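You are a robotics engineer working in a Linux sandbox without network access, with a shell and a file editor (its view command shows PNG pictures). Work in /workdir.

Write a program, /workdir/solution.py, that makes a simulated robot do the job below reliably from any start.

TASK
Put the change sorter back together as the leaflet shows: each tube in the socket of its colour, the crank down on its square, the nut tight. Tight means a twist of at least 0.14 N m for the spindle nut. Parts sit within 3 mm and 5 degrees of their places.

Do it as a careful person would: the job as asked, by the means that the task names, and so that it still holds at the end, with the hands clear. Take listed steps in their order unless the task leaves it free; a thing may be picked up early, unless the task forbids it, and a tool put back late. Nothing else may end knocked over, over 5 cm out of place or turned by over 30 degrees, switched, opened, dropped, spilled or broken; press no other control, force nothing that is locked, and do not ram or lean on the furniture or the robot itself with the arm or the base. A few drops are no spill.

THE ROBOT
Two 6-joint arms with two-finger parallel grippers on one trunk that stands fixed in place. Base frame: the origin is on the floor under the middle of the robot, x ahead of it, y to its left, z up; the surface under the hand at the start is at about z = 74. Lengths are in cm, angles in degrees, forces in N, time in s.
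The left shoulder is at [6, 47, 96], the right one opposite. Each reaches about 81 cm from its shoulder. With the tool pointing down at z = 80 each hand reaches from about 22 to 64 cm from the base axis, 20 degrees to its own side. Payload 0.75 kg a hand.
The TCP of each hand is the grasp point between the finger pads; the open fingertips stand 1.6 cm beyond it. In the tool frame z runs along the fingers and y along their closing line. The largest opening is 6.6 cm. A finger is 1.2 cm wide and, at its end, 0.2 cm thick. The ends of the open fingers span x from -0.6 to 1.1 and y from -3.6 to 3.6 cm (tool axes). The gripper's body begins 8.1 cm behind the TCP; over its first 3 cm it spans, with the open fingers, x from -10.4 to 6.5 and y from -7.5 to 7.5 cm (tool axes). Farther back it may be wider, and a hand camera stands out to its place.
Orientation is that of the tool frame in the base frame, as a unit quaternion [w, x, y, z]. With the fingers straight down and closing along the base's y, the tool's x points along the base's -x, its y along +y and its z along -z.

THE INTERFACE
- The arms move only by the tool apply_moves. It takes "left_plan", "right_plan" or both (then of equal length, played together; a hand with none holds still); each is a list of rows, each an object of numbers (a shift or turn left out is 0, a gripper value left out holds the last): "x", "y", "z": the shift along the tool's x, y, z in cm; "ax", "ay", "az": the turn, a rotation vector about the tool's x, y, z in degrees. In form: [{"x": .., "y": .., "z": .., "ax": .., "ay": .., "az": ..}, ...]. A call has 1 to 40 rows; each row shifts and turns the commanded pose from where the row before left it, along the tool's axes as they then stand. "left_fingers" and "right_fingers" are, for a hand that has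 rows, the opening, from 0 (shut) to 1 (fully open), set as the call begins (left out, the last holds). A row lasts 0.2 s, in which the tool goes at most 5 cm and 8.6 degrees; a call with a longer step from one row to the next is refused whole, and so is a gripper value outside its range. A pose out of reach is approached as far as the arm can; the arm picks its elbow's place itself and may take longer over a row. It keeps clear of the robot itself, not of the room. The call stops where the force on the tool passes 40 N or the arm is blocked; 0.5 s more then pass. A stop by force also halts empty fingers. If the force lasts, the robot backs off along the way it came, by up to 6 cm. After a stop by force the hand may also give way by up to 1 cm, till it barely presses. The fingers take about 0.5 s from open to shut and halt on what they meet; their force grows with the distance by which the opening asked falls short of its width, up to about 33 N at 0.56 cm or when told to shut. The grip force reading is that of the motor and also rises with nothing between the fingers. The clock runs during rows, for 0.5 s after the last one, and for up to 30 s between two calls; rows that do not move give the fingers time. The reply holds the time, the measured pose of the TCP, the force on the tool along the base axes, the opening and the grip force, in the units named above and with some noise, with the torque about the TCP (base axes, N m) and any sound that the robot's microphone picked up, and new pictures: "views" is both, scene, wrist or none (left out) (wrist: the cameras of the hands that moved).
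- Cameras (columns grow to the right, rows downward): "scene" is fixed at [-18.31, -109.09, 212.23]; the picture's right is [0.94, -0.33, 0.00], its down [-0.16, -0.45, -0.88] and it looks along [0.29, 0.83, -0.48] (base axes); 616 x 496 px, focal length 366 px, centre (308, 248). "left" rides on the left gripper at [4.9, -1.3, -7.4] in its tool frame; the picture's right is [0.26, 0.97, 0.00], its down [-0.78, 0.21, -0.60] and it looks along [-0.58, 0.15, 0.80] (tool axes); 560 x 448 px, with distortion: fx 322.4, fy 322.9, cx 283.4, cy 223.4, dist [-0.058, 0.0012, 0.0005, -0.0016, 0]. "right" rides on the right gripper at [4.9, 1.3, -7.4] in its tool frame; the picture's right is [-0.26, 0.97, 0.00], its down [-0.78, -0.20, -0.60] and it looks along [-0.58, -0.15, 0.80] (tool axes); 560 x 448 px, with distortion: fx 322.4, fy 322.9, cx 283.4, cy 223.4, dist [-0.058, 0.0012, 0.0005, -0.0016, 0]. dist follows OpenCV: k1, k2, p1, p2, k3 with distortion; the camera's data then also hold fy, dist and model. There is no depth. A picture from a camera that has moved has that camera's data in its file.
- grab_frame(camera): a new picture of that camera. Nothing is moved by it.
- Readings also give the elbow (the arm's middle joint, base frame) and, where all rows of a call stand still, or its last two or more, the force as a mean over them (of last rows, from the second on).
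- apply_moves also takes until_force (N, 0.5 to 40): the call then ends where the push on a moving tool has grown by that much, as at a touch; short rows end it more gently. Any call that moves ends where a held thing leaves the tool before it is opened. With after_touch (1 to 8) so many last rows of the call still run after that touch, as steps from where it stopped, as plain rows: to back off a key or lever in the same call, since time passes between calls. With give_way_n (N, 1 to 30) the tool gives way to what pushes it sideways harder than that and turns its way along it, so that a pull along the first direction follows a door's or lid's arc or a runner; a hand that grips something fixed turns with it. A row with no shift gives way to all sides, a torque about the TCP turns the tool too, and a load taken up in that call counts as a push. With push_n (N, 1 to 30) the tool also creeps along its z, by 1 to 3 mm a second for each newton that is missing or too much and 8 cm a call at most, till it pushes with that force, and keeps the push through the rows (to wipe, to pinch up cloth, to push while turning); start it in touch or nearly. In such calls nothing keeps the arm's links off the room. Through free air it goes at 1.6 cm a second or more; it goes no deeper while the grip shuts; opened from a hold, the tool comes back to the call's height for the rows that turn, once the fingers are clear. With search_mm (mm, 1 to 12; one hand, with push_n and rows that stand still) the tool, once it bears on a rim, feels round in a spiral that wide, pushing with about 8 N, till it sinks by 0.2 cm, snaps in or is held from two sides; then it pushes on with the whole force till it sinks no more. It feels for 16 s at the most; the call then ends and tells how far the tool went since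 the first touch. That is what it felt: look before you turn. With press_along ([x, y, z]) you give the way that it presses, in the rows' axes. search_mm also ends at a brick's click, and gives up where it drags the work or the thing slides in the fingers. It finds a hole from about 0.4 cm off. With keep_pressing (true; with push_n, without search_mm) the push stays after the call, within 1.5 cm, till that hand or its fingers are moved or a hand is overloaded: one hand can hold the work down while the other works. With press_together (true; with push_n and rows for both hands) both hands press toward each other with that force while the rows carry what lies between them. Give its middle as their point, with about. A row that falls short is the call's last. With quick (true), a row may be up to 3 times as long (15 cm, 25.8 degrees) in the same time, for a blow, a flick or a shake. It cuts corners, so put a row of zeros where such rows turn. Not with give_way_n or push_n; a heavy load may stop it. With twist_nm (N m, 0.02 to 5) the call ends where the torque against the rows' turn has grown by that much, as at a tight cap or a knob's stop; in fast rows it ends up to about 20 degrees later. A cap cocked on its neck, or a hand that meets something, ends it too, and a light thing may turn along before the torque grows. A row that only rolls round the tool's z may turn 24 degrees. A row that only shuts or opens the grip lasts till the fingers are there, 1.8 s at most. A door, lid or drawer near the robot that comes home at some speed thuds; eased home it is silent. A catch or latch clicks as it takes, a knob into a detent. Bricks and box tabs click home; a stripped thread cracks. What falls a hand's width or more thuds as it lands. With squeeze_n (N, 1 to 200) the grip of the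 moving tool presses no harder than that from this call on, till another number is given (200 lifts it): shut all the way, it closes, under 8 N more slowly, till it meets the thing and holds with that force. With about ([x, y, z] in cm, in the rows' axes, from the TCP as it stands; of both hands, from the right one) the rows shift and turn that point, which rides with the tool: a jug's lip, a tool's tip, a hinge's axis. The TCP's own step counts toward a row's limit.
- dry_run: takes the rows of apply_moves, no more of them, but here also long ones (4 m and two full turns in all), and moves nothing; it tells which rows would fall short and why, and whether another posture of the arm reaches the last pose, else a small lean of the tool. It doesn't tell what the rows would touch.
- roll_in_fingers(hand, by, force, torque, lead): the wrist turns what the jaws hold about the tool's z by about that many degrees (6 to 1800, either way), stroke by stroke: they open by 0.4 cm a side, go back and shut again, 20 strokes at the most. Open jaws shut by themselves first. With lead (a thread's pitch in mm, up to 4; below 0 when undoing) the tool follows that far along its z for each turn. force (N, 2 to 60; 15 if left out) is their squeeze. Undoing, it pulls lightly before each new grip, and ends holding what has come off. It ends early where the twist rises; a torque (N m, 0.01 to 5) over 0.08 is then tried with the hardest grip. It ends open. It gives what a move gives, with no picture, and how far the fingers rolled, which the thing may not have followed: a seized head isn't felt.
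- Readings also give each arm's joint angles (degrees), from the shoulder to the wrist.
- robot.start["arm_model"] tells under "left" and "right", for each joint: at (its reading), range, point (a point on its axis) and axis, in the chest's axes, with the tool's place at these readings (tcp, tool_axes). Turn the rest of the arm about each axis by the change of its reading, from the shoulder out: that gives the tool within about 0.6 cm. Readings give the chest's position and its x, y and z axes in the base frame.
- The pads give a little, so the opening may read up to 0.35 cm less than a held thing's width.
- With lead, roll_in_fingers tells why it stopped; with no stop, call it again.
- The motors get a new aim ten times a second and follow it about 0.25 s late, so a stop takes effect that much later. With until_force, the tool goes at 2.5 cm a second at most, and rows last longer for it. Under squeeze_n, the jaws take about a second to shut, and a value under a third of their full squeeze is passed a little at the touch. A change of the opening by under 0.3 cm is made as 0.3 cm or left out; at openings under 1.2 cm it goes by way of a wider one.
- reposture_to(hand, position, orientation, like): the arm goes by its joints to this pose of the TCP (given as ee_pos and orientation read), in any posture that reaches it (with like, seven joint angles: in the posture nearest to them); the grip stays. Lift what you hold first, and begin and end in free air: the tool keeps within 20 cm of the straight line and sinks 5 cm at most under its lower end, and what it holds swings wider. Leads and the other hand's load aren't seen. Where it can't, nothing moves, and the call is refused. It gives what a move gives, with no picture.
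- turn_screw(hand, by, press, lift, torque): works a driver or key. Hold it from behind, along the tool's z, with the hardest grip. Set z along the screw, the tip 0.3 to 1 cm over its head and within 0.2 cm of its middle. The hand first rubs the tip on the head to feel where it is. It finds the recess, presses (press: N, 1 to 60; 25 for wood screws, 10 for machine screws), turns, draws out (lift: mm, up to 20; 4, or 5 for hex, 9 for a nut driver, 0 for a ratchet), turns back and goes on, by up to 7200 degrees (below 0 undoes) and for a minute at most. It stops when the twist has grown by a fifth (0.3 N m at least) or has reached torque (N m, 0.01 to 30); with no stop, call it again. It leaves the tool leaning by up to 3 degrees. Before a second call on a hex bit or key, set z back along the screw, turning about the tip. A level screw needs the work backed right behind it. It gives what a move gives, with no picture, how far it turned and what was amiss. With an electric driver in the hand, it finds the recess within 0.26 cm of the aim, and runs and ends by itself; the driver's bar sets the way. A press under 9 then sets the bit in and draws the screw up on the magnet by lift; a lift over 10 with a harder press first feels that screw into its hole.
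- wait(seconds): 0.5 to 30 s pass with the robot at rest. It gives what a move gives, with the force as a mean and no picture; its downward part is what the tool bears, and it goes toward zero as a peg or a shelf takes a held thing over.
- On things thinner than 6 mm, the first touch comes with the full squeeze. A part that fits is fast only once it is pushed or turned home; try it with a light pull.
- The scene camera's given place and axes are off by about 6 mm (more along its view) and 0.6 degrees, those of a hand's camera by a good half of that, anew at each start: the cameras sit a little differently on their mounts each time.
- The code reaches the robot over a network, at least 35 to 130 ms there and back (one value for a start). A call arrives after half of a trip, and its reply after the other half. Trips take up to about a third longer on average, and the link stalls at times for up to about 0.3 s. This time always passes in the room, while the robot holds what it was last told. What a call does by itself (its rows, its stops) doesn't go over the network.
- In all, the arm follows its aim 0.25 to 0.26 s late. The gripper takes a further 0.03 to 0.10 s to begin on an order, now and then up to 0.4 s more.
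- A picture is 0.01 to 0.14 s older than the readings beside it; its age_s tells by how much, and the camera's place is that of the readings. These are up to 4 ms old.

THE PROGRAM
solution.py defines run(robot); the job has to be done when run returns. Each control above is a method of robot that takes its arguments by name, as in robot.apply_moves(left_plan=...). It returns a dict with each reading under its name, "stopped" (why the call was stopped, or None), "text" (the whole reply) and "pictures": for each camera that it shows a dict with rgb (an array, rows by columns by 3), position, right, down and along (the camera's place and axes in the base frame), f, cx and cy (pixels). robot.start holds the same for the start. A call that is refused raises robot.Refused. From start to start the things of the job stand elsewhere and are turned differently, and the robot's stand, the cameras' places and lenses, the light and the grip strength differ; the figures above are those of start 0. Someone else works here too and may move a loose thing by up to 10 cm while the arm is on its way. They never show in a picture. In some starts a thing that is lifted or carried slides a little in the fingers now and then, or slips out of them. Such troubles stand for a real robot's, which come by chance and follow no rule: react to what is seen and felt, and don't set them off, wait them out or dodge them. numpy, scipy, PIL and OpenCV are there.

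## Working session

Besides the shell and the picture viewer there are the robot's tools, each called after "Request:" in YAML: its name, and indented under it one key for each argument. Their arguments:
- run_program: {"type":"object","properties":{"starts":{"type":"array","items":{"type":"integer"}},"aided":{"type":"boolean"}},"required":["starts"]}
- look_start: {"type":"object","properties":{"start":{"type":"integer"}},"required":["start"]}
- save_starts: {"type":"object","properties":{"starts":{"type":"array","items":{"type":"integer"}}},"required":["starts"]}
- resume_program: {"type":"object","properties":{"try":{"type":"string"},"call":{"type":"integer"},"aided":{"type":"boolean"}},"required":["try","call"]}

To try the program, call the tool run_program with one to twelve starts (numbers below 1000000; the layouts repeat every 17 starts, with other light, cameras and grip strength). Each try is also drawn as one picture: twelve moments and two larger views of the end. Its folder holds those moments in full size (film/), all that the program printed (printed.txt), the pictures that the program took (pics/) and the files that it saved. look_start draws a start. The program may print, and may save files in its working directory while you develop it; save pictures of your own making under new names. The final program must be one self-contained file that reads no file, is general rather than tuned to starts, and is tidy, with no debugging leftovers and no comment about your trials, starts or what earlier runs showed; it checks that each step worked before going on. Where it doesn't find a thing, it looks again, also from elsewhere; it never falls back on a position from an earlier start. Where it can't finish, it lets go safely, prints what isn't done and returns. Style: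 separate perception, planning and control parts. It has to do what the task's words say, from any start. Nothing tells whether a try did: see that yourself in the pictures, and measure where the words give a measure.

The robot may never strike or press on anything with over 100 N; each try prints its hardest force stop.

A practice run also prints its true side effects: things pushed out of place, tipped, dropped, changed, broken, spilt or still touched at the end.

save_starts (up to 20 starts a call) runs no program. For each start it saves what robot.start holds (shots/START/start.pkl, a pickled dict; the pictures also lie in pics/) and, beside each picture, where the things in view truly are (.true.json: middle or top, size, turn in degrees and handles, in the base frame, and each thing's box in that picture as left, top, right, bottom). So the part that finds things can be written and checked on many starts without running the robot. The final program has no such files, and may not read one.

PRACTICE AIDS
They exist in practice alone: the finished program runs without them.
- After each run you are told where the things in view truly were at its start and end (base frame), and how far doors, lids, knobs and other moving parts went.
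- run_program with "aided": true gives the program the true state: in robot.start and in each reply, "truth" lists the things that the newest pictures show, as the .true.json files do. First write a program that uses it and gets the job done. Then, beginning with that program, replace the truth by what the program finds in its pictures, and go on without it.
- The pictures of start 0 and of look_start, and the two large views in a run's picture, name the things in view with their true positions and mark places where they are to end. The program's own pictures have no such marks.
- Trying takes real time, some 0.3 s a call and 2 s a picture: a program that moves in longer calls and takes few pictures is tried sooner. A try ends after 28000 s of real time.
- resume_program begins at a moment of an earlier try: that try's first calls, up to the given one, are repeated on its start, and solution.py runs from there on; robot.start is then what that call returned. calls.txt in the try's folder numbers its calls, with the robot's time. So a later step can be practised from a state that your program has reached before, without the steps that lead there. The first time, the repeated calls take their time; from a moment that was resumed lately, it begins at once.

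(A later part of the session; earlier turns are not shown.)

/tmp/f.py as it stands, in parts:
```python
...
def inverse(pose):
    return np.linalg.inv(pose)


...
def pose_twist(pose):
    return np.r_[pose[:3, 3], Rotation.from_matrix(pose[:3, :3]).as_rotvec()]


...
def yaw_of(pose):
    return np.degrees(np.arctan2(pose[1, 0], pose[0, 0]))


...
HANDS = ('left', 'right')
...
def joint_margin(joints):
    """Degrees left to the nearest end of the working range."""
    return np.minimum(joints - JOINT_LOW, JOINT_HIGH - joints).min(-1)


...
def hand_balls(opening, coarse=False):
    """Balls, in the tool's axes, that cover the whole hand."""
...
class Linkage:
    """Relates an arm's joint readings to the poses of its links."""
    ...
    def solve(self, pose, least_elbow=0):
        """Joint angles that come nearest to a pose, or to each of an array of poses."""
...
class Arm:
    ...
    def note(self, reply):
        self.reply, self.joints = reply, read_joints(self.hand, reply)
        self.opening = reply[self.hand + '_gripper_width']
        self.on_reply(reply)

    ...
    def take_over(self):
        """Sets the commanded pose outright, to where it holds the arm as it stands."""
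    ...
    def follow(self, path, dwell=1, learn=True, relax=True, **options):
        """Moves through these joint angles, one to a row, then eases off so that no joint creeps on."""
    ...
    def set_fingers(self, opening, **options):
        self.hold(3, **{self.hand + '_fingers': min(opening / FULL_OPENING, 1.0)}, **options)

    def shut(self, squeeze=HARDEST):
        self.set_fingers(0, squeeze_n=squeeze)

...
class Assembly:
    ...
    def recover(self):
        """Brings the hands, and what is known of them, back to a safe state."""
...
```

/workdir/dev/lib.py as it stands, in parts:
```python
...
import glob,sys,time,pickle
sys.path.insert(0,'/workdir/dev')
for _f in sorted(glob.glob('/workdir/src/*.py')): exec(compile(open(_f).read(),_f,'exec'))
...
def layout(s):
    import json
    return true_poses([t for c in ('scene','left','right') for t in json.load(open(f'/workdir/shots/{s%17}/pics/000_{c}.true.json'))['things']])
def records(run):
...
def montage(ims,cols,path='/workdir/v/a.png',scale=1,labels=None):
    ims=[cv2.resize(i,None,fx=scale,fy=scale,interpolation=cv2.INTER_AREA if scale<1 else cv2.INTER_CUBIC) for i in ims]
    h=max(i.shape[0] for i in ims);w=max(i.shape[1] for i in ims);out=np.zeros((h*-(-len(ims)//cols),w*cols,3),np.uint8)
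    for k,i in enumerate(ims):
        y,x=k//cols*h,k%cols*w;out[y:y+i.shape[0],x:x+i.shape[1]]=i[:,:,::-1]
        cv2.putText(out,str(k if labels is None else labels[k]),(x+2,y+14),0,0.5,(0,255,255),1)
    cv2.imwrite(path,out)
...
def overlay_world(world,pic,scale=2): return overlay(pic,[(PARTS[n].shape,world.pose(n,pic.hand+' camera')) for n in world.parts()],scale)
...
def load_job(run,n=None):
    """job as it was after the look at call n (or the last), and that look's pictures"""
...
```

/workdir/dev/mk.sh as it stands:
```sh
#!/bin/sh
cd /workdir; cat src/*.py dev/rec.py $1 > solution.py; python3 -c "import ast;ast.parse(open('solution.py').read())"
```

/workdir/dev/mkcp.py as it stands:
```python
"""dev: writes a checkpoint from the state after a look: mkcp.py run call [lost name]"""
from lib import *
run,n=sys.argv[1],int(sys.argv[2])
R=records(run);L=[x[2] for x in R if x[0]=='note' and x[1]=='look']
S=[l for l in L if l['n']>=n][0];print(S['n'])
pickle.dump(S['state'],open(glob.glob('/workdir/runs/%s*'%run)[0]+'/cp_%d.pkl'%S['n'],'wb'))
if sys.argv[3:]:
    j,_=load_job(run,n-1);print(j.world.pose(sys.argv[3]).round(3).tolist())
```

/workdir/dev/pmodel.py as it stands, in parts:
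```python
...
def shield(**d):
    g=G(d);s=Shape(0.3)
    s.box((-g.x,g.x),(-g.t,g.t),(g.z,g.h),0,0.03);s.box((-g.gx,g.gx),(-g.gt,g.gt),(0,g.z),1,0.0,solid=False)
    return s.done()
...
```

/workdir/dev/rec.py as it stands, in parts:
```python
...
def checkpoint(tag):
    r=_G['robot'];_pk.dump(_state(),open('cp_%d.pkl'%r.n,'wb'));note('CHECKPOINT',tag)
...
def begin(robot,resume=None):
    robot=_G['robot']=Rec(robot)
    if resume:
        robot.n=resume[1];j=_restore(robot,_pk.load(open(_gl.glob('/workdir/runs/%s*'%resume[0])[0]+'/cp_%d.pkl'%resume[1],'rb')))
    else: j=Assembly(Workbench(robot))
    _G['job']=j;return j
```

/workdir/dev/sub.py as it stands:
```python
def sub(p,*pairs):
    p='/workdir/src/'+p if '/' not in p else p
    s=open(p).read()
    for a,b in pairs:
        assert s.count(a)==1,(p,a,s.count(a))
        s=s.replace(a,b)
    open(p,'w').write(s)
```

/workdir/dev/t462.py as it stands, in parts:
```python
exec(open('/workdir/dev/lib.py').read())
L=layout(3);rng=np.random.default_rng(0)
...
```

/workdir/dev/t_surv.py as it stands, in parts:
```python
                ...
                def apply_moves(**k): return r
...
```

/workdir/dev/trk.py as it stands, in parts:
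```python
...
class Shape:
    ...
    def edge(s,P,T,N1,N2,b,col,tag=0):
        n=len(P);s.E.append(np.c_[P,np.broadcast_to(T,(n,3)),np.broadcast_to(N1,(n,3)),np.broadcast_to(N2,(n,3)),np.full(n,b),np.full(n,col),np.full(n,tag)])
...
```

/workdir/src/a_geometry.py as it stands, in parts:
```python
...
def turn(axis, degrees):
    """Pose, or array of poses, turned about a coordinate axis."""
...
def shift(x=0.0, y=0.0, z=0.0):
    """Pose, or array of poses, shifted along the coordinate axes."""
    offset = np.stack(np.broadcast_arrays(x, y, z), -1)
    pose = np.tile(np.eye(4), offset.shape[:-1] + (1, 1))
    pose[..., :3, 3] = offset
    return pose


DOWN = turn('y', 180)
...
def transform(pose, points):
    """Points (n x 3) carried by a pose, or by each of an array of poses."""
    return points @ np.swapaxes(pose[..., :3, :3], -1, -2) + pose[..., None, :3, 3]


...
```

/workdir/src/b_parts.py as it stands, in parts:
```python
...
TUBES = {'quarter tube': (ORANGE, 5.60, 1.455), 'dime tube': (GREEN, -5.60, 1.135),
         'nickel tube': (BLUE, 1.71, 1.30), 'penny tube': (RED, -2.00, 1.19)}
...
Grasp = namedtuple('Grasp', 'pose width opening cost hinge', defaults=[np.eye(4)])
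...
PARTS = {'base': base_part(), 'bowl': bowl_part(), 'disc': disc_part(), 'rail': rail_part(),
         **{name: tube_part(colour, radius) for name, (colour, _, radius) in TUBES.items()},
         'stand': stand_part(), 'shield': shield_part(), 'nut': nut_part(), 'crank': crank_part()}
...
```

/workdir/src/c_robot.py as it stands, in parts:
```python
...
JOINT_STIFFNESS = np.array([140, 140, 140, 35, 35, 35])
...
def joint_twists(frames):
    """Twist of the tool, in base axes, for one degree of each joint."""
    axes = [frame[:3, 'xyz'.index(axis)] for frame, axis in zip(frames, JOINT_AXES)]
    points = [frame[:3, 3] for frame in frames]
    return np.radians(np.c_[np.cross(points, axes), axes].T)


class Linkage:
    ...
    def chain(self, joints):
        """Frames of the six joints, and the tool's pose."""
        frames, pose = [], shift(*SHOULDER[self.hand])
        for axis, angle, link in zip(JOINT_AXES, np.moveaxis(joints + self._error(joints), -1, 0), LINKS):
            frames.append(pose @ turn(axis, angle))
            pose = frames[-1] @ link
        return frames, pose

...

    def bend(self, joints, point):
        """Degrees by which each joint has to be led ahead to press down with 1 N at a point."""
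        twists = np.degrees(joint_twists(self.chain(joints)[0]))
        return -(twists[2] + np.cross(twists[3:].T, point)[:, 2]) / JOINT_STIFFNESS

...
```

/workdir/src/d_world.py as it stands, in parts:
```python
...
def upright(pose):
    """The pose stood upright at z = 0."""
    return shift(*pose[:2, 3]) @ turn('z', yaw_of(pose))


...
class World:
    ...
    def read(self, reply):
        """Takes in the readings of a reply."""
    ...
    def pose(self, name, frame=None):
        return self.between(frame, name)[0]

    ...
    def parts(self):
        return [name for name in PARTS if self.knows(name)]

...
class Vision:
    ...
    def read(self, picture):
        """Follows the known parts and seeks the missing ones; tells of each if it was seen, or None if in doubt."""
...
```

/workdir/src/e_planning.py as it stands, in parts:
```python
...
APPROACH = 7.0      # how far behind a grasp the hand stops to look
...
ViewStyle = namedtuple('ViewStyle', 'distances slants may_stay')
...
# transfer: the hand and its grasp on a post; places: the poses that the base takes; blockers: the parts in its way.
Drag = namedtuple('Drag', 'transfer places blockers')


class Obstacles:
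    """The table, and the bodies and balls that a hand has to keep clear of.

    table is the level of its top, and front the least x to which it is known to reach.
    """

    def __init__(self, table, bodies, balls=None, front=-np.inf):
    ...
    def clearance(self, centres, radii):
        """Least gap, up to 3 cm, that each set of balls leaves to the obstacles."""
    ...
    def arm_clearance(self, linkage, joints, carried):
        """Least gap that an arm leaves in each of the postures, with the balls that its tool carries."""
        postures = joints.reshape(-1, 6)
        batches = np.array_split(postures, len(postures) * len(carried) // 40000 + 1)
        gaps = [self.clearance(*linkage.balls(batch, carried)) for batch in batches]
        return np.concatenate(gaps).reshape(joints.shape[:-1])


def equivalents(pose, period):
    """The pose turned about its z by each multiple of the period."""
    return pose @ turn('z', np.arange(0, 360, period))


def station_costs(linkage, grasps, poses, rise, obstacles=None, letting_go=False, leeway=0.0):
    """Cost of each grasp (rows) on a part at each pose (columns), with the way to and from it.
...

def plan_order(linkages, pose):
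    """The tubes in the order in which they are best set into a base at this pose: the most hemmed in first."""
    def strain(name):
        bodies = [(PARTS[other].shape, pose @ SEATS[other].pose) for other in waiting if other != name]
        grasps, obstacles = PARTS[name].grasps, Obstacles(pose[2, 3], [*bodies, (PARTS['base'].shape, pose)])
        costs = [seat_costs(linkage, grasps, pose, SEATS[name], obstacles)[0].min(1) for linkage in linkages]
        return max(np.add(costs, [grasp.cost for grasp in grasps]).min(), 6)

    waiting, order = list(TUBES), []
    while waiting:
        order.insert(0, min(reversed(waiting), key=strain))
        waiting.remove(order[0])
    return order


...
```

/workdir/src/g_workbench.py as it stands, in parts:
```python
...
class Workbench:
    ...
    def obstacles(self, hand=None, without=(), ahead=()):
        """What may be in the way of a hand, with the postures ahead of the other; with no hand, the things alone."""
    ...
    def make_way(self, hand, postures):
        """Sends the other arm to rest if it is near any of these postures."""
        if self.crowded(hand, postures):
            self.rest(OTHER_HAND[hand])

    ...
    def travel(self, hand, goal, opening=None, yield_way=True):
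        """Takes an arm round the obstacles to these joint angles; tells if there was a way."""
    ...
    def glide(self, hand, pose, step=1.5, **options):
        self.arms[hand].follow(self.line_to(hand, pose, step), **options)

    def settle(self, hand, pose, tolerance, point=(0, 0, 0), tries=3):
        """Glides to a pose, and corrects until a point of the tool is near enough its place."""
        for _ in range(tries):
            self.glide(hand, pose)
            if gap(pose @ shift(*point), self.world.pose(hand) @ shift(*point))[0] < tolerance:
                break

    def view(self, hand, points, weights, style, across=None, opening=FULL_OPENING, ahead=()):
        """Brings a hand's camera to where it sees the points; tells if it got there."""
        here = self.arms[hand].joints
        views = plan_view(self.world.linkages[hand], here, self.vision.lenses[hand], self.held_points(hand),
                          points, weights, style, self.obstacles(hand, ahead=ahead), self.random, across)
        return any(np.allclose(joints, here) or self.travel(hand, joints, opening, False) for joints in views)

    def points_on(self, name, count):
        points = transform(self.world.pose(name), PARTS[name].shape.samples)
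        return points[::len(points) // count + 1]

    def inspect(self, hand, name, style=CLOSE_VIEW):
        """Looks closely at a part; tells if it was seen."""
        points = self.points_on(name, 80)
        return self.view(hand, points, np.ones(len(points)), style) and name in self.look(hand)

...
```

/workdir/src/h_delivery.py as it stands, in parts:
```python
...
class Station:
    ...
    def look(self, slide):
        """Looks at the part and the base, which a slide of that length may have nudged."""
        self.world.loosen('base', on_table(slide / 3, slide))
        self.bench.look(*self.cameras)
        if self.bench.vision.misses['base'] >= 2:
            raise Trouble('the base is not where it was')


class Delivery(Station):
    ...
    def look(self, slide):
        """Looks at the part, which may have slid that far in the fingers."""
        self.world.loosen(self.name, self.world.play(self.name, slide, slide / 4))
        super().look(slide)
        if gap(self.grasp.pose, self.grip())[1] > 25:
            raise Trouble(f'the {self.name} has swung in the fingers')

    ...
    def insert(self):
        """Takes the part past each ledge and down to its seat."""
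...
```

```bash
cd /workdir; python3 - <<'E'
import sys;sys.path.insert(0,'/workdir/dev')
from sub import sub
sub('c_robot.py',
('''    def bend(self, joints, point):
        """Degrees by which each joint has to be led ahead to press down with 1 N at a point."""
        twists = np.degrees(joint_twists(self.chain(joints)[0]))
        return -(twists[2] + np.cross(twists[3:].T, point)[:, 2]) / JOINT_STIFFNESS''',
'''    def bend(self, joints, point, way=(0, 0, -1)):
        """Degrees by which each joint has to be led ahead to press this way with 1 N at a point."""
        twists = np.degrees(joint_twists(self.chain(joints)[0]))
        return (twists[:3].T + np.cross(twists[3:].T, point)) @ way / JOINT_STIFFNESS'''))
E
cat > dev/t_flip.py <<'E'
exec(open('/workdir/dev/lib.py').read())
for run,n in (('036_start102',225),('050_start109',250),('050_start113',270),('050_start110',131)):
    try:
        j,pics=load_job(run,n);w=j.world
        print(run,{k:(w.holders[k],w.pose(k)[:3,3].round(1).tolist(),round(yaw_of(w.pose(k)))) for k in w.parts() if 'tube' not in k})
        print(w.pose('shield').round(2))
        cv2.imwrite('/workdir/v/%s.png'%run,overlay_world(w,pics[0],1)[:,:,::-1])
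    except Exception as e: print(run,repr(e))
montage([cv2.imread(f)[:,:,::-1] for f in sorted(glob.glob('/workdir/v/0[35]?_start*.png'))],2)
E
python3 dev/t_flip.py
```

```text
036_start102 FileNotFoundError(2, 'No such file or directory')
050_start109 {'base': ('table', [46.1, 2.4, 74.0], -86), 'bowl': ('table', [41.5, -21.1, 74.0], 121), 'disc': ('table', [59.9, -34.1, 74.0], -4), 'rail': ('table', [42.4, 25.4, 74.0], -94), 'stand': ('table', [62.4, 27.0, 74.0], 116), 'shield': ('table', [58.7, 29.2, 74.9], -59), 'nut': ('table', [29.0, -6.1, 74.0], -1), 'crank': ('table', [36.5, -36.3, 74.0], -76)}
[[ 0.52 -0.1  -0.85 58.71]
 [-0.85 -0.06 -0.52 29.21]
 [ 0.    0.99 -0.12 74.94]
 [ 0.    0.    0.    1.  ]]
050_start113 {'base': ('table', [54.1, 2.7, 73.9], -105), 'bowl': ('table', [52.3, -24.3, 73.9], -8), 'disc': ('table', [58.4, -43.1, 73.9], 92), 'rail': ('table', [50.9, 25.4, 73.9], -93), 'stand': ('table', [74.3, 24.3, 73.9], 73), 'shield': ('table', [69.6, 27.4, 74.5], -82), 'nut': ('table', [48.2, -35.9, 73.9], -1), 'crank': ('table', [35.8, -14.3, 73.9], 17)}
[[ 0.15 -0.05 -0.99 69.6 ]
 [-0.99  0.01 -0.15 27.41]
 [ 0.01  1.   -0.05 74.55]
 [ 0.    0.    0.    1.  ]]
050_start110 {'base': ('table', [56.6, -4.4, 74.0], -112), 'bowl': ('table', [58.7, -38.6, 74.0], 150), 'disc': ('table', [37.9, -36.0, 74.0], 10), 'rail': ('table', [36.7, 1.5, 74.0], -72), 'stand': ('table', [68.6, 17.8, 74.0], 85), 'shield': ('table', [47.2, 5.0, 74.6], -118), 'nut': ('table', [40.3, -26.1, 74.0], 2), 'crank': ('table', [34.8, -18.4, 74.0], 97)}
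[[-0.46  0.12 -0.88 47.23]
 [-0.88  0.03  0.47  4.96]
 [ 0.08  0.99  0.09 74.58]
 [ 0.    0.    0.    1.  ]]
```

View /workdir/v/a.png

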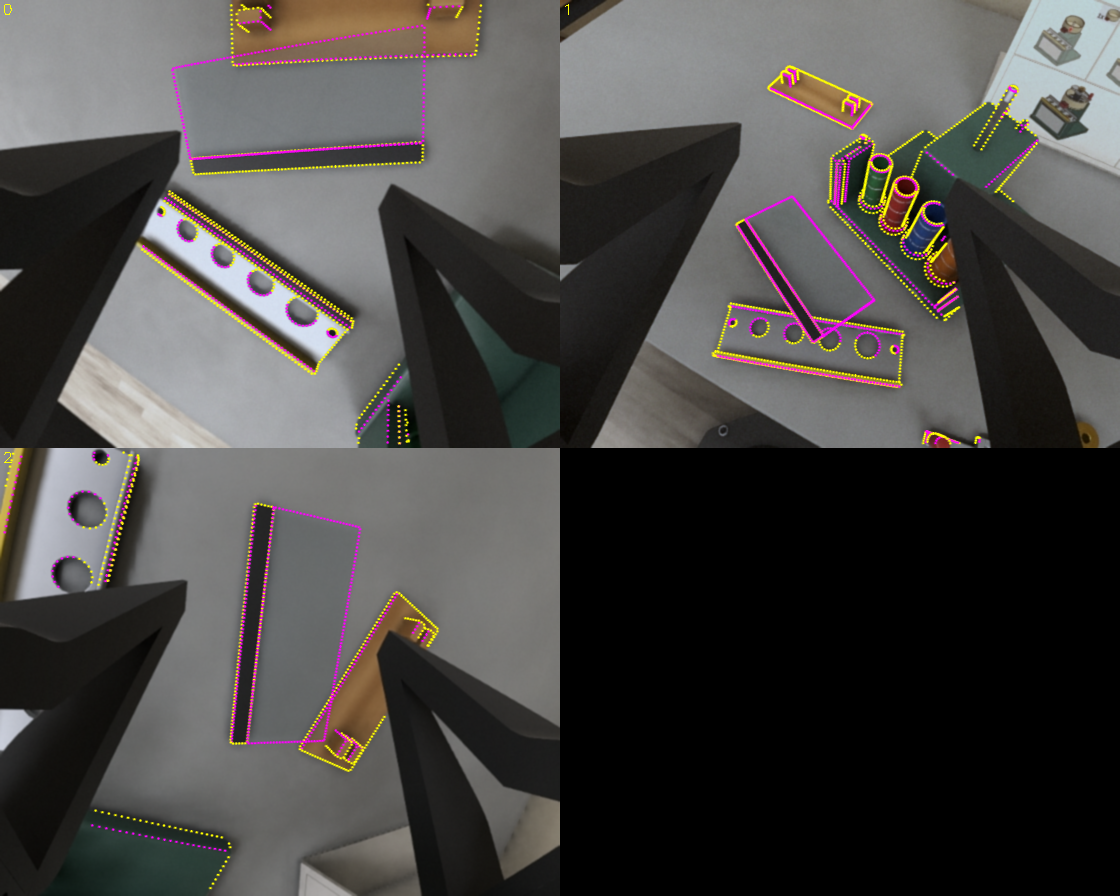

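```bash
cd /workdir; python3 - <<'E'
import sys;sys.path.insert(0,'/workdir/dev')
from sub import sub
sub('e_planning.py',
('''def plan_order(linkages, pose):''',
'''def raising_grasps(level, way):
    """The tool at each stage of raising the shield, in its foot's frame, from a first touch at this level."""
    angle, lag, opening, along, across = RAISING.T
    lag = lag + np.degrees((0.43 - level) / opening[0]) * (lag < 90)
    tools = (turn('x', angle) @ shift(0 * along, along, across + level) @ turn('x', -lag)
             @ shift(0 * opening, -opening / 2, 0 * opening + 1.62) @ turn('z', way) @ DOWN)
    return [Grasp(tool, 0.4, width, 0) for tool, width in zip(tools, opening)]


def plan_raising(linkages, pose, obstacles):
    """The best way to turn up the shield, which lies flat at this pose, about one of its long edges."""
    middle = transform(pose, PARTS['shield'].shape.centre[None])[0]
    flat, raisings = shift(*middle[:2], obstacles.table) @ turn('z', yaw_of(pose)), [Raising(np.inf)]
    sheet = np.array([(x, y, 0.2) for x in np.linspace(-8.2, 8.2, 12) for y in (0.1, 4, 7.6)])
    for side in (0, 180):
        foot = flat @ turn('z', side) @ shift(y=-3.8)
        if obstacles.clearance(transform(foot @ turn('x', [45, 90, 135]), sheet), 0).min() < 0.1:
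            continue
        places = np.arange(-4.5, 4.6, 1.5)
        for linkage, level, way in product(linkages, (0.07, 0.42), (0, 180)):
            grasps = raising_grasps(level, way)
            costs = station_costs(linkage, grasps, foot @ shift(places), 0, obstacles).max(0)
            costs += (places / 3) ** 2 + 20 * level + 8 * (foot[:3, 1] @ pose[:3, 2] < 0)
            raisings.append(Raising(costs.min(), linkage.hand, foot @ shift(places[costs.argmin()]), grasps))
    return min(raisings, key=lambda raising: raising.cost)


def plan_order(linkages, pose):'''),
('''Drag = namedtuple('Drag', 'transfer places blockers')
''','''Drag = namedtuple('Drag', 'transfer places blockers')
# foot: a frame with x along the edge of the shield that stays on the table, and y towards the other edge.
Raising = namedtuple('Raising', 'cost hand foot grasps', defaults=[None, None, ()])
# The stages of raising: the shield's angle, how far the hand lags behind it, the opening, and where the tip
# of the lifting finger is along and across the shield.
RAISING = np.array([(0, 4, 6.4, 8.6, 0), (0, 4, 6.4, 7.6, 0), (0, 0, 6.4, 7.6, 0), (20, 0, 6.4, 7.6, 0),
                    (40, 0, 6.4, 7.6, 0), (56, 0, 6.4, 7.6, 0), (80, 24, 5.0, 7.6, 0), (108, 56, 3.5, 7.6, 0),
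                    (108, 56, 3.5, 8.3, -0.4), (120, 90, 3.5, 5.7, -1.7)])
'''))
E
sed -n 15,60p src/a_geometry.py
cat > dev/t_flip.py <<'E'
exec(open('/workdir/dev/lib.py').read())
def show(tag,links,pose,ob):
    t=time.time();r=plan_raising(links,pose,ob)
    print(tag,'%.1f'%r.cost,r.hand,r.hand and (r.foot[:3,3],yaw_of(r.foot),(r.grasps[2].pose@shift(z=1.62))[:3,3]),'%.1fs'%(time.time()-t))
    return r
for run,n in (('050_start109',250),('050_start113',270),('050_start110',131)):
    j,pics=load_job(run,n);w=j.world
    r=show(run,w.linkages.values(),w.pose('shield'),j.bench.obstacles(without=['shield']))
    show(run+' no rail',w.linkages.values(),w.pose('shield'),j.bench.obstacles(without=['shield','rail']))
L=layout(2);links=[Linkage(h) for h in HANDS]
S=shift(49,27.3,74.37)@turn('z',-104)@turn('x',92.8)@shift(z=-3.8);print(S)
for out in ((),('rail',)):
    show('461 %s'%(out,),links,S,Obstacles(74,[(PARTS[n].shape,L[n]) for n in L if n in PARTS and n not in('shield',*TUBES,*out)],None,26))
E
python3 dev/t_flip.py
```

```text
# Geometry
# =============================================================================

def turn(axis, degrees):
    """Pose, or array of poses, turned about a coordinate axis."""
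    angle = np.radians(degrees)
    i, j = {'x': (1, 2), 'y': (2, 0), 'z': (0, 1)}[axis]
    pose = np.tile(np.eye(4), np.shape(angle) + (1, 1))
    pose[..., i, i] = pose[..., j, j] = np.cos(angle)
    pose[..., j, i] = np.sin(angle)
    pose[..., i, j] = -np.sin(angle)
    return pose


def shift(x=0.0, y=0.0, z=0.0):
    """Pose, or array of poses, shifted along the coordinate axes."""
    offset = np.stack(np.broadcast_arrays(x, y, z), -1)
    pose = np.tile(np.eye(4), offset.shape[:-1] + (1, 1))
    pose[..., :3, 3] = offset
    return pose


DOWN = turn('y', 180)


def inverse(pose):
    return np.linalg.inv(pose)


def transform(pose, points):
    """Points (n x 3) carried by a pose, or by each of an array of poses."""
    return points @ np.swapaxes(pose[..., :3, :3], -1, -2) + pose[..., None, :3, 3]


def about(point, pose):
    """A turn, or array of turns, about this point in place of the origin."""
    return shift(*point) @ pose @ shift(*np.negative(point))


def twist_pose(twist):
    pose = shift(*twist[:3])
    pose[:3, :3] = cv2.Rodrigues(np.array(twist[3:], float))[0]
    return pose


def pose_twist(pose):
050_start109 13.7 left (array([49.9 , 29.09, 73.96]), np.float64(-58.51166102900894), array([0.  , 4.41, 0.25])) 0.1s
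050_start109 no rail 13.7 left (array([49.9 , 29.09, 73.96]), np.float64(-58.51166102900894), array([0.  , 4.41, 0.25])) 0.1s
050_start113 inf None None 0.1s
050_start113 no rail inf None None 0.1s
050_start110 inf None None 0.0s
050_start110 no rail inf None None 0.1s
[[-0.24 -0.05 -0.97 52.68]
 [-0.97  0.01  0.24 26.38]
 [ 0.    1.   -0.05 74.56]
 [ 0.    0.    0.    1.  ]]
461 () inf None None 0.0s
461 ('rail',) inf None None 0.0s
```

```bash
cd /workdir; cat >> dev/t_flip.py <<'E'
ob=Obstacles(74,[(PARTS[n].shape,L[n]) for n in L if n in PARTS and n not in('shield',*TUBES)],None,26)
middle = transform(S, PARTS['shield'].shape.centre[None])[0];flat=shift(*middle[:2],74)@turn('z',yaw_of(S))
sheet = np.array([(x, y, 0.2) for x in np.linspace(-8.2, 8.2, 12) for y in (0.1, 4, 7.6)])
for side in (0,180):
    foot=flat@turn('z',side)@shift(y=-3.8);print(side,foot[:3,3],ob.clearance(transform(foot @ turn('x', [45, 90, 135]), sheet), 0))
    if side: continue
    for level in (.07,.42):
      for way in (0,180):
        G=raising_grasps(level,way);pl=np.array([-4.5,0,4.5])
        print(level,way);print(station_costs(links[0],G,foot@shift(pl),0).T);print(station_costs(links[0],G,foot@shift(pl),0,ob).T)
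    print(links[0].solve(foot@np.array([g.pose for g in G])))
E
python3 dev/t_flip.py | tail -48
```

```text
050_start110 inf None None 0.0s
050_start110 no rail inf None None 0.1s
[[-0.24 -0.05 -0.97 52.68]
 [-0.97  0.01  0.24 26.38]
 [ 0.    1.   -0.05 74.56]
 [ 0.    0.    0.    1.  ]]
461 () inf None None 0.0s
461 ('rail',) inf None None 0.0s
0 [45.31 28.22 74.  ] [0.61 0.5  0.33]
0.07 0
[[0.72 0.64 0.53 0.65  inf  inf  inf  inf  inf  inf]
 [0.77 0.69 0.56 0.61  inf  inf  inf  inf  inf 7.17]
 [0.88 0.77 0.62 0.56 3.21  inf  inf  inf  inf 2.39]]
[[3.19 3.69 3.57 0.65  inf  inf  inf  inf  inf  inf]
 [ inf  inf  inf 0.61  inf  inf  inf  inf  inf 7.17]
 [ inf  inf  inf 0.56 5.22  inf  inf  inf  inf 2.39]]
0.07 180
[[0.72 0.64 0.53 0.65  inf  inf  inf  inf  inf  inf]
 [0.77 0.69 0.56 0.61  inf  inf  inf  inf  inf  inf]
 [0.88 0.77 0.62 0.56  inf  inf  inf  inf  inf  inf]]
[[ inf  inf  inf 0.65  inf  inf  inf  inf  inf  inf]
 [ inf  inf  inf 0.61  inf  inf  inf  inf  inf  inf]
 [ inf  inf  inf 0.56  inf  inf  inf  inf  inf  inf]]
0.42 0
[[0.61 0.55 0.47 0.88  inf  inf  inf  inf  inf  inf]
 [0.65 0.59 0.49 0.8   inf  inf  inf  inf  inf 7.68]
 [0.72 0.65 0.54 0.71 4.71  inf  inf  inf  inf 2.48]]
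[[2.97 3.41 3.32 0.88  inf  inf  inf  inf  inf  inf]
 [4.08 4.02 3.82 0.8   inf  inf  inf  inf  inf 7.68]
 [4.15 4.08 3.87 0.71 7.11  inf  inf  inf  inf 2.48]]
0.42 180
[[0.61 0.55 0.47 0.88  inf  inf  inf  inf  inf  inf]
 [0.65 0.59 0.49 0.8   inf  inf  inf  inf  inf  inf]
 [0.72 0.65 0.54 0.71 4.71  inf  inf  inf  inf  inf]]
[[4.04 3.98 3.8  0.88  inf  inf  inf  inf  inf  inf]
 [4.08 4.02 3.82 0.8   inf  inf  inf  inf  inf  inf]
 [4.15 4.08 3.87 0.72 6.58  inf  inf  inf  inf  inf]]
[[ -23.96   45.2    78.68   -0.81   60.15  -99.53]
 [ -24.16   43.58   81.96   -0.85   58.49  -99.69]
 [ -24.48   41.44   86.69   -0.02   51.95 -100.46]
 [ -26.49   30.76  107.91   11.22   22.24 -112.17]
 [ -29.26   26.76  124.84  136.76   14.27  120.53]
 [ -31.94   30.29  134.22  157.29   41.37   97.15]
 [ -33.72   25.23  140.01  155.42   42.21   97.35]
 [ -35.73   20.28  145.15  152.19   38.65   98.58]
 [ -35.58   18.41  145.01  151.14   36.86  100.08]
 [ -30.93   16.69  131.97   73.93    8.71 -178.52]]
180 [52.68 26.38 74.  ] [-0.14 -0.1   0.07]
```

```bash
cd /workdir; python3 - <<'E'
import re
s=open('src/e_planning.py').read()
a=s.index('def raising_grasps');b=s.index('def plan_order')
s=s[:a]+'''def raising_tools(stages, level, way, lean):
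    """The tool at these stages of raising the shield, in its foot's frame, from a first touch at this level."""
    angle, lag, opening, along, across = stages.T
    corner = shift(np.interp(lean, [-1, 1], [-0.74, 0.26]), 0, -1.62)
    return (turn('x', angle) @ shift(0, along, across + level) @ turn('x', -lag - np.degrees((0.43 - level) / 6.4))
            @ shift(y=-opening / 2) @ turn('z', way) @ DOWN @ turn('y', lean) @ corner)


def raising_cost(linkage, tools, obstacles):
    """Cost of taking an arm through the stages of raising the shield, on which its wrist may roll far round."""
    joints = linkage.solve(np.array([tools[0] @ shift(z=-APPROACH), *tools]))
    margin = min(joint_margin(joints[[0, -1]]).min(), joint_margin(joints * [1, 1, 0.95, 0.72, 1, 1]).min())
    if margin < 1 or np.abs(np.diff(joints, axis=0)).max() > 100:
        return np.inf
    room = min(obstacles.arm_clearance(linkage, posture, hand_balls(opening))
               for posture, opening in zip(joints[1:], RAISING[:, 2]))
    return 12 / margin + 4 * max(1 - room / 0.8, 0) ** 2 if room > 0.02 else np.inf


def plan_raising(linkages, pose, obstacles):
    """The best way to turn up the shield, which lies flat at this pose, about one of its long edges."""
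    middle = transform(pose, PARTS['shield'].shape.centre[None])[0]
    flat, raisings = shift(*middle[:2], obstacles.table) @ turn('z', yaw_of(pose)), [Raising(np.inf)]
    sheet = np.array([(x, y, 0.2) for x in np.linspace(-8.2, 8.2, 12) for y in (0.1, 4, 7.6)])
    for foot in equivalents(flat, 180) @ shift(y=-3.8):
        if obstacles.clearance(transform(foot @ turn('x', [45, 90, 135]), sheet), 0).min() < 0.1:
            continue
        for linkage, x, *style in product(linkages, np.arange(-4.5, 5, 1.5), (0.07, 0.42), (0, 180), range(-36, 37, 9)):
            cost = raising_cost(linkage, foot @ shift(x) @ raising_tools(RAISING, *style), obstacles)
            cost += (x / 3) ** 2 + 10 * style[0] + (style[2] / 20) ** 2 + 8 * (foot[:3, 1] @ pose[:3, 2] < 0)
            raisings.append(Raising(cost, linkage.hand, foot @ shift(x), style))
    return min(raisings, key=lambda raising: raising.cost)


'''+s[b:]
s=s.replace("'cost hand foot grasps'","'cost hand foot style'").replace("(108, 56, 3.5, 8.3, -0.4), (120, 90, 3.5, 5.7, -1.7)])","(108, 56, 3.5, 8.3, -0.4), (112, 72, 3.5, 7.0, -1.1), (112, 90, 3.5, 5.7, -1.6)])")
open('src/e_planning.py','w').write(s)
s=open('dev/t_flip.py').read();s=s[:s.index("ob=Obstacles(74,[(PARTS[n].shape,L[n]) for n in L if n in PARTS and n not in('shield',*TUBES)]")]
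s=s.replace("(r.foot[:3,3],yaw_of(r.foot),(r.grasps[2].pose@shift(z=1.62))[:3,3]),'%.1fs'%(time.time()-t))","(r.foot[:3,3],yaw_of(r.foot),r.style),'%.1fs'%(time.time()-t))\n    if r.hand and 'rail' not in tag: print(Linkage(r.hand).solve(r.foot@raising_tools(RAISING,*r.style)).round())")
open('dev/t_flip.py','w').write(s)
E
python3 dev/t_flip.py
```

```text
050_start109 12.8 left (array([49.9 , 29.09, 73.96]), np.float64(-58.51166102900894), [0.07, 0, 9]) 0.6s
[[-17.  54.  61.   1.  76.  42.]
 [-18.  53.  64.   0.  74.  41.]
 [-19.  51.  68.   3.  70.  38.]
 [-26.  43.  84.  23.  55.  17.]
 [-34.  40.  94.  51.  51. -14.]
 [-41.  43.  99.  69.  58. -36.]
 [-44.  39. 101.  67.  61. -36.]
 [-47.  36. 103.  61.  61. -34.]
 [-47.  35. 103.  60.  61. -32.]
 [-42.  33. 101.  48.  56. -18.]
 [-34.  34.  94.  25.  56.   8.]]
050_start109 no rail 12.8 left (array([49.9 , 29.09, 73.96]), np.float64(-58.51166102900894), [0.07, 0, 9]) 0.6s
050_start113 inf None None 0.1s
050_start113 no rail inf None None 0.1s
050_start110 inf None None 0.0s
050_start110 no rail 16.4 left (array([42.61, 12.49, 73.96]), np.float64(-117.64375079819905), [0.07, 180, 36]) 0.8s
[[-0.24 -0.05 -0.97 52.68]
 [-0.97  0.01  0.24 26.38]
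 [ 0.    1.   -0.05 74.56]
 [ 0.    0.    0.    1.  ]]
461 () 15.5 left (array([46.4 , 32.59, 74.  ]), np.float64(-104.0), [0.07, 0, 9]) 0.7s
[[-22.  47.  75.   9.  66.  78.]
 [-22.  46.  79.   9.  64.  78.]
 [-23.  43.  84.  10.  58.  76.]
 [-24.  32. 105.  24.  30.  59.]
 [-26.  27. 123. 105.  17. -26.]
 [-29.  29. 133. 145.  38. -71.]
 [-30.  24. 139. 144.  39. -71.]
 [-32.  18. 144. 139.  35. -67.]
 [-32.  17. 144. 137.  33. -65.]
 [-29.  15. 137. 107.  19. -30.]
 [-26.  18. 122.  30.  26.  51.]]
461 ('rail',) 14.3 left (array([46.4 , 32.59, 74.  ]), np.float64(-104.0), [0.07, 0, 9]) 0.7s
```

```bash
cd /workdir; cat > dev/e29.py <<'E'
# dev: shield raising experiment
import re as _re
_S=int(_re.search(r'start(\d+)',_os.getcwd()).group(1))
RESUME={109:('050_start109',197)}
def snap(j,tag,hands=HANDS):
    b=j.bench;r=b.robot.apply_moves(views='wrist',**{h+'_plan':[{}] for h in hands})
    for a in b.arms.values(): a.note(r)
    note('snap',tag,'open',r['left_gripper_width'],'gf',r['left_gripper_force'],'F',r['left_force'])
def experiment(j):
    bench,world=j.bench,j.world
    raising=plan_raising(world.linkages.values(),world.pose('shield'),bench.obstacles(without=['shield']))
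    hand=raising.hand;arm,linkage=bench.arms[hand],world.linkages[hand];note('raising',raising.cost,hand,raising.style,raising.foot[:3,3])
    local=inverse(world.pose('shield'))@raising.foot
    def foot(): return world.pose('table')@upright(world.pose('shield')@local)
    def tools(stages): return foot()@raising_tools(stages,*raising.style)
    def start(back): return tools(RAISING)[0]@shift(z=-back)
    def go(first,last,press,**o):
        count=int(np.abs(np.diff(RAISING[first:last+1]*[1,1,8,8,8],axis=0)).max(1).sum()/3)+2
        steps=np.linspace(first,last,count)[1:]
        stages=np.array([np.interp(steps,range(len(RAISING)),c) for c in RAISING.T]).T
        T=tools(stages);path=[]
        for stage,joints in zip(stages,linkage.solve(T)):
            way=-(foot()@turn('x',max(stage[0],70)))[:3,1]
            path.append(joints+press*linkage.bend(joints,foot()[:3,3],way))
        try: arm.follow(path,learn=False,relax=False,**o)
        except Trouble as e: note('TROUBLE',e)
        note('went',first,last,'off',pose_twist(inverse(T[-1])@world.pose(hand)),'open',arm.opening,arm.reply[hand+'_force'])
    bench.make_way(hand,linkage.solve(tools(RAISING)))
    pts=np.vstack([bench.points_on('shield',40),bench.points_on('shield',40)+[0,0,5]])
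    assert bench.travel(hand,linkage.solve(start(APPROACH)),6.4)
    bench.view('right',pts,np.ones(len(pts)),ViewStyle((25,50),(45,80),False),ahead=linkage.solve(tools(RAISING)))
    note(bench.look(*HANDS));bench.glide(hand,start(3.5));note(bench.look(hand),world.pose('shield')[:3,2])
    bench.settle(hand,start(1.0),0.15,tries=2);checkpoint('above')
    bench.glide(hand,start(0),0.4,learn=False)
    go(0,1,0);snap(j,'touch')
    go(1,2,8);snap(j,'press')
    arm.set_fingers(5.6,squeeze_n=4);snap(j,'squeeze')
    go(2,3,8);snap(j,'20')
    go(3,5,8);snap(j,'56')
    go(5,6,5,**{hand+'_fingers':3.5/6.6,'squeeze_n':3});snap(j,'80')
    go(6,7,5);snap(j,'108')
    go(7,8,0);snap(j,'off')
    go(8,10,0);snap(j,'caught')
    arm.shut();snap(j,'shut')
    bench.glide(hand,shift(z=5)@world.pose(hand),1.0);snap(j,'lifted')
def run(robot):
    try:
        r,n=RESUME[_S]
        j=begin(robot,(r,n));j.bench.vision.searches={}
        for a in j.bench.arms.values(): a.take_over()
        j.recover()
        for _ in range(2): note(j.bench.inspect('left','shield'))
        checkpoint('inspected')
        experiment(j)
    except Exception: note(_tb.format_exc());print('CRASH')
E
python3 dev/mkcp.py 050_start109 197; sh dev/mk.sh dev/e29.py
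```

```text
197
```

Request:
resume_program:
  try: "050_start109"
  call: 197

```text
start 109: the program ran to its end; ended at 541 s after 38 calls; force stops 0; side effects: none; picture: runs/072_start109/film.png
truly, at the start (base frame, cm): change sorter base middle [46.0, 2.3, 83.5], turned -86.0 degrees; dime tube middle [29.9, 31.3, 77.7], turned 167.0 degrees; penny tube middle [51.0, 29.9, 77.7], turned -18.0 degrees; nickel tube middle [32.1, 21.6, 77.7], turned -146.0 degrees; front shield middle [62.1, 26.9, 78.2], turned -64.0 degrees; coin rail middle [42.3, 25.4, 74.8], turned -94.0 degrees; hopper bowl middle [41.8, -20.8, 75.9], turned 121.0 degrees; pocket disc middle [59.7, -34.0, 76.7], turned 85.0 degrees; hand crank middle [36.6, -37.0, 75.6], turned -76.0 degrees; spindle nut middle [28.9, -6.1, 74.7], turned 80.0 degrees
truly, at the end (base frame, cm): change sorter base middle [46.0, 2.3, 83.5], turned -86.0 degrees; dime tube middle [40.4, 7.5, 79.7], turned -18.0 degrees; penny tube middle [40.5, 4.0, 79.7], turned 12.0 degrees; nickel tube middle [40.8, 0.3, 79.7], turned -41.0 degrees; quarter tube middle [41.1, -3.6, 79.7], turned -166.0 degrees; front shield middle [50.4, 24.1, 74.2], turned -62.0 degrees; coin rail middle [40.9, 25.2, 74.8], turned -83.0 degrees; hopper bowl middle [41.8, -20.8, 75.9], turned 121.0 degrees; pocket disc middle [59.7, -34.0, 76.7], turned 85.0 degrees; hand crank middle [36.6, -37.0, 75.6], turned -76.0 degrees; shield stand middle [62.4, 27.0, 75.1], turned -63.0 degrees; leaflet middle [83.6, -15.2, 87.3], turned -77.0 degrees
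```

```bash
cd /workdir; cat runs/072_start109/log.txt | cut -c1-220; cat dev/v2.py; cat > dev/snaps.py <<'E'
exec(open('/workdir/dev/lib.py').read())
R=records(sys.argv[1]);ims=[];labs=[];hand=sys.argv[2]
for i,x in enumerate(R):
    if x[0]=='note' or not x[2].get('pictures') or hand not in x[2]['pictures']: continue
    if i+1<len(R) and R[i+1][0]=='note': continue
    ims.append(x[2]['pictures'][hand]['rgb'])
ims=ims[-12:]
if sys.argv[3:]:
    a,b,c,d=map(int,sys.argv[3:7]);ims=[i[b:d,a:c] for i in ims]
montage(ims,4,'/workdir/v/'+hand[0]+'.png',440/ims[0].shape[1])
E
python3 dev/snaps.py 072_start109 right; python3 dev/snaps.py 072_start109 left
```

```text
203  478 True
205  482 True
205  482 CHECKPOINT inspected
205  482 raising 13.05 left [0.07, 0, 9] [49.88 29.04 73.96]
208  495 {'rail', 'base', 'shield', 'stand'}
210  498 {'rail', 'shield', 'stand'} [-0.85 -0.52 -0.1 ]
212  502 CHECKPOINT above
214  504 went 0 1 off [-0.05 -0.01 -0.06 | -0.1 -0.1 -0.3] open 6.58 [7.0, -2.2, -2.7]
215  505 snap touch open 6.58 gf 0.00 F [7.2, -2.7, -2.7]
216  507 went 1 2 off [-0.05 -0.04 0.04 | 0.3 -0.5 -0.2] open 6.53 [7.5, -0.3, 17.2]
217  507 snap press open 6.53 gf 0.20 F [7.7, 0.3, 16.7]
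219  514 snap squeeze open 6.49 gf 4.00 F [2.9, 2.3, 17.8]
220  516 went 2 3 off [0.05 -0.22 0.10 | 1.1 0.2 -1.1] open 6.49 [8.3, 0.1, 16.0]
221  517 snap 20 open 6.49 gf 3.80 F [8.4, -0.8, 15.8]
222  521 went 3 5 off [-0.03 -0.23 0.03 | 1.2 -0.4 -0.9] open 6.49 [-0.9, 4.4, 32.3]
223  522 snap 56 open 6.49 gf 4.00 F [-0.8, 4.2, 30.3]
224  525 went 5 6 off [0.29 -1.74 0.39 | 2.4 0.5 0.4] open 5.90 [3.2, -1.2, 0.1]
225  526 snap 80 open 5.87 gf 1.50 F [2.6, -2.2, 0.5]
226  529 went 6 7 off [0.47 -1.37 0.95 | 1.7 1.1 0.3] open 3.41 [2.4, -2.8, -3.5]
227  529 snap 108 open 3.41 gf 0.10 F [2.3, -2.5, -2.9]
228  531 went 7 8 off [-0.14 0.04 -0.04 | 0.3 -0.0 -0.3] open 3.41 [0.0, 1.0, -3.3]
229  531 snap off open 3.41 gf 0.00 F [0.0, 0.6, -2.7]
230  535 went 8 10 off [-0.17 -0.22 -0.00 | 0.1 0.0 -0.1] open 3.41 [-3.6, 0.9, 1.2]
231  535 snap caught open 3.41 gf 0.00 F [-3.2, 2.2, 0.8]
233  538 snap shut open 0.00 gf 22.80 F [-3.3, 3.3, 1.0]
235  541 snap lifted open 0.00 gf 23.10 F [2.0, 0.2, 0.4]
from lib import *
# usage: v2.py run n1 n2 ... : pictures of the looks at these calls, with the world overlaid
run=sys.argv[1];ims=[];lab=[]
for n in sys.argv[2:]:
    raw=n.endswith('r');n=int(n.rstrip('r'))
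    j,p=load_job(run,n)
    for pic in p: ims.append(overlay(pic,[],1.4) if raw else overlay_world(j.world,pic,1.4));lab.append('%d %s'%(n,pic.hand))
montage(ims,2,labels=lab)
```

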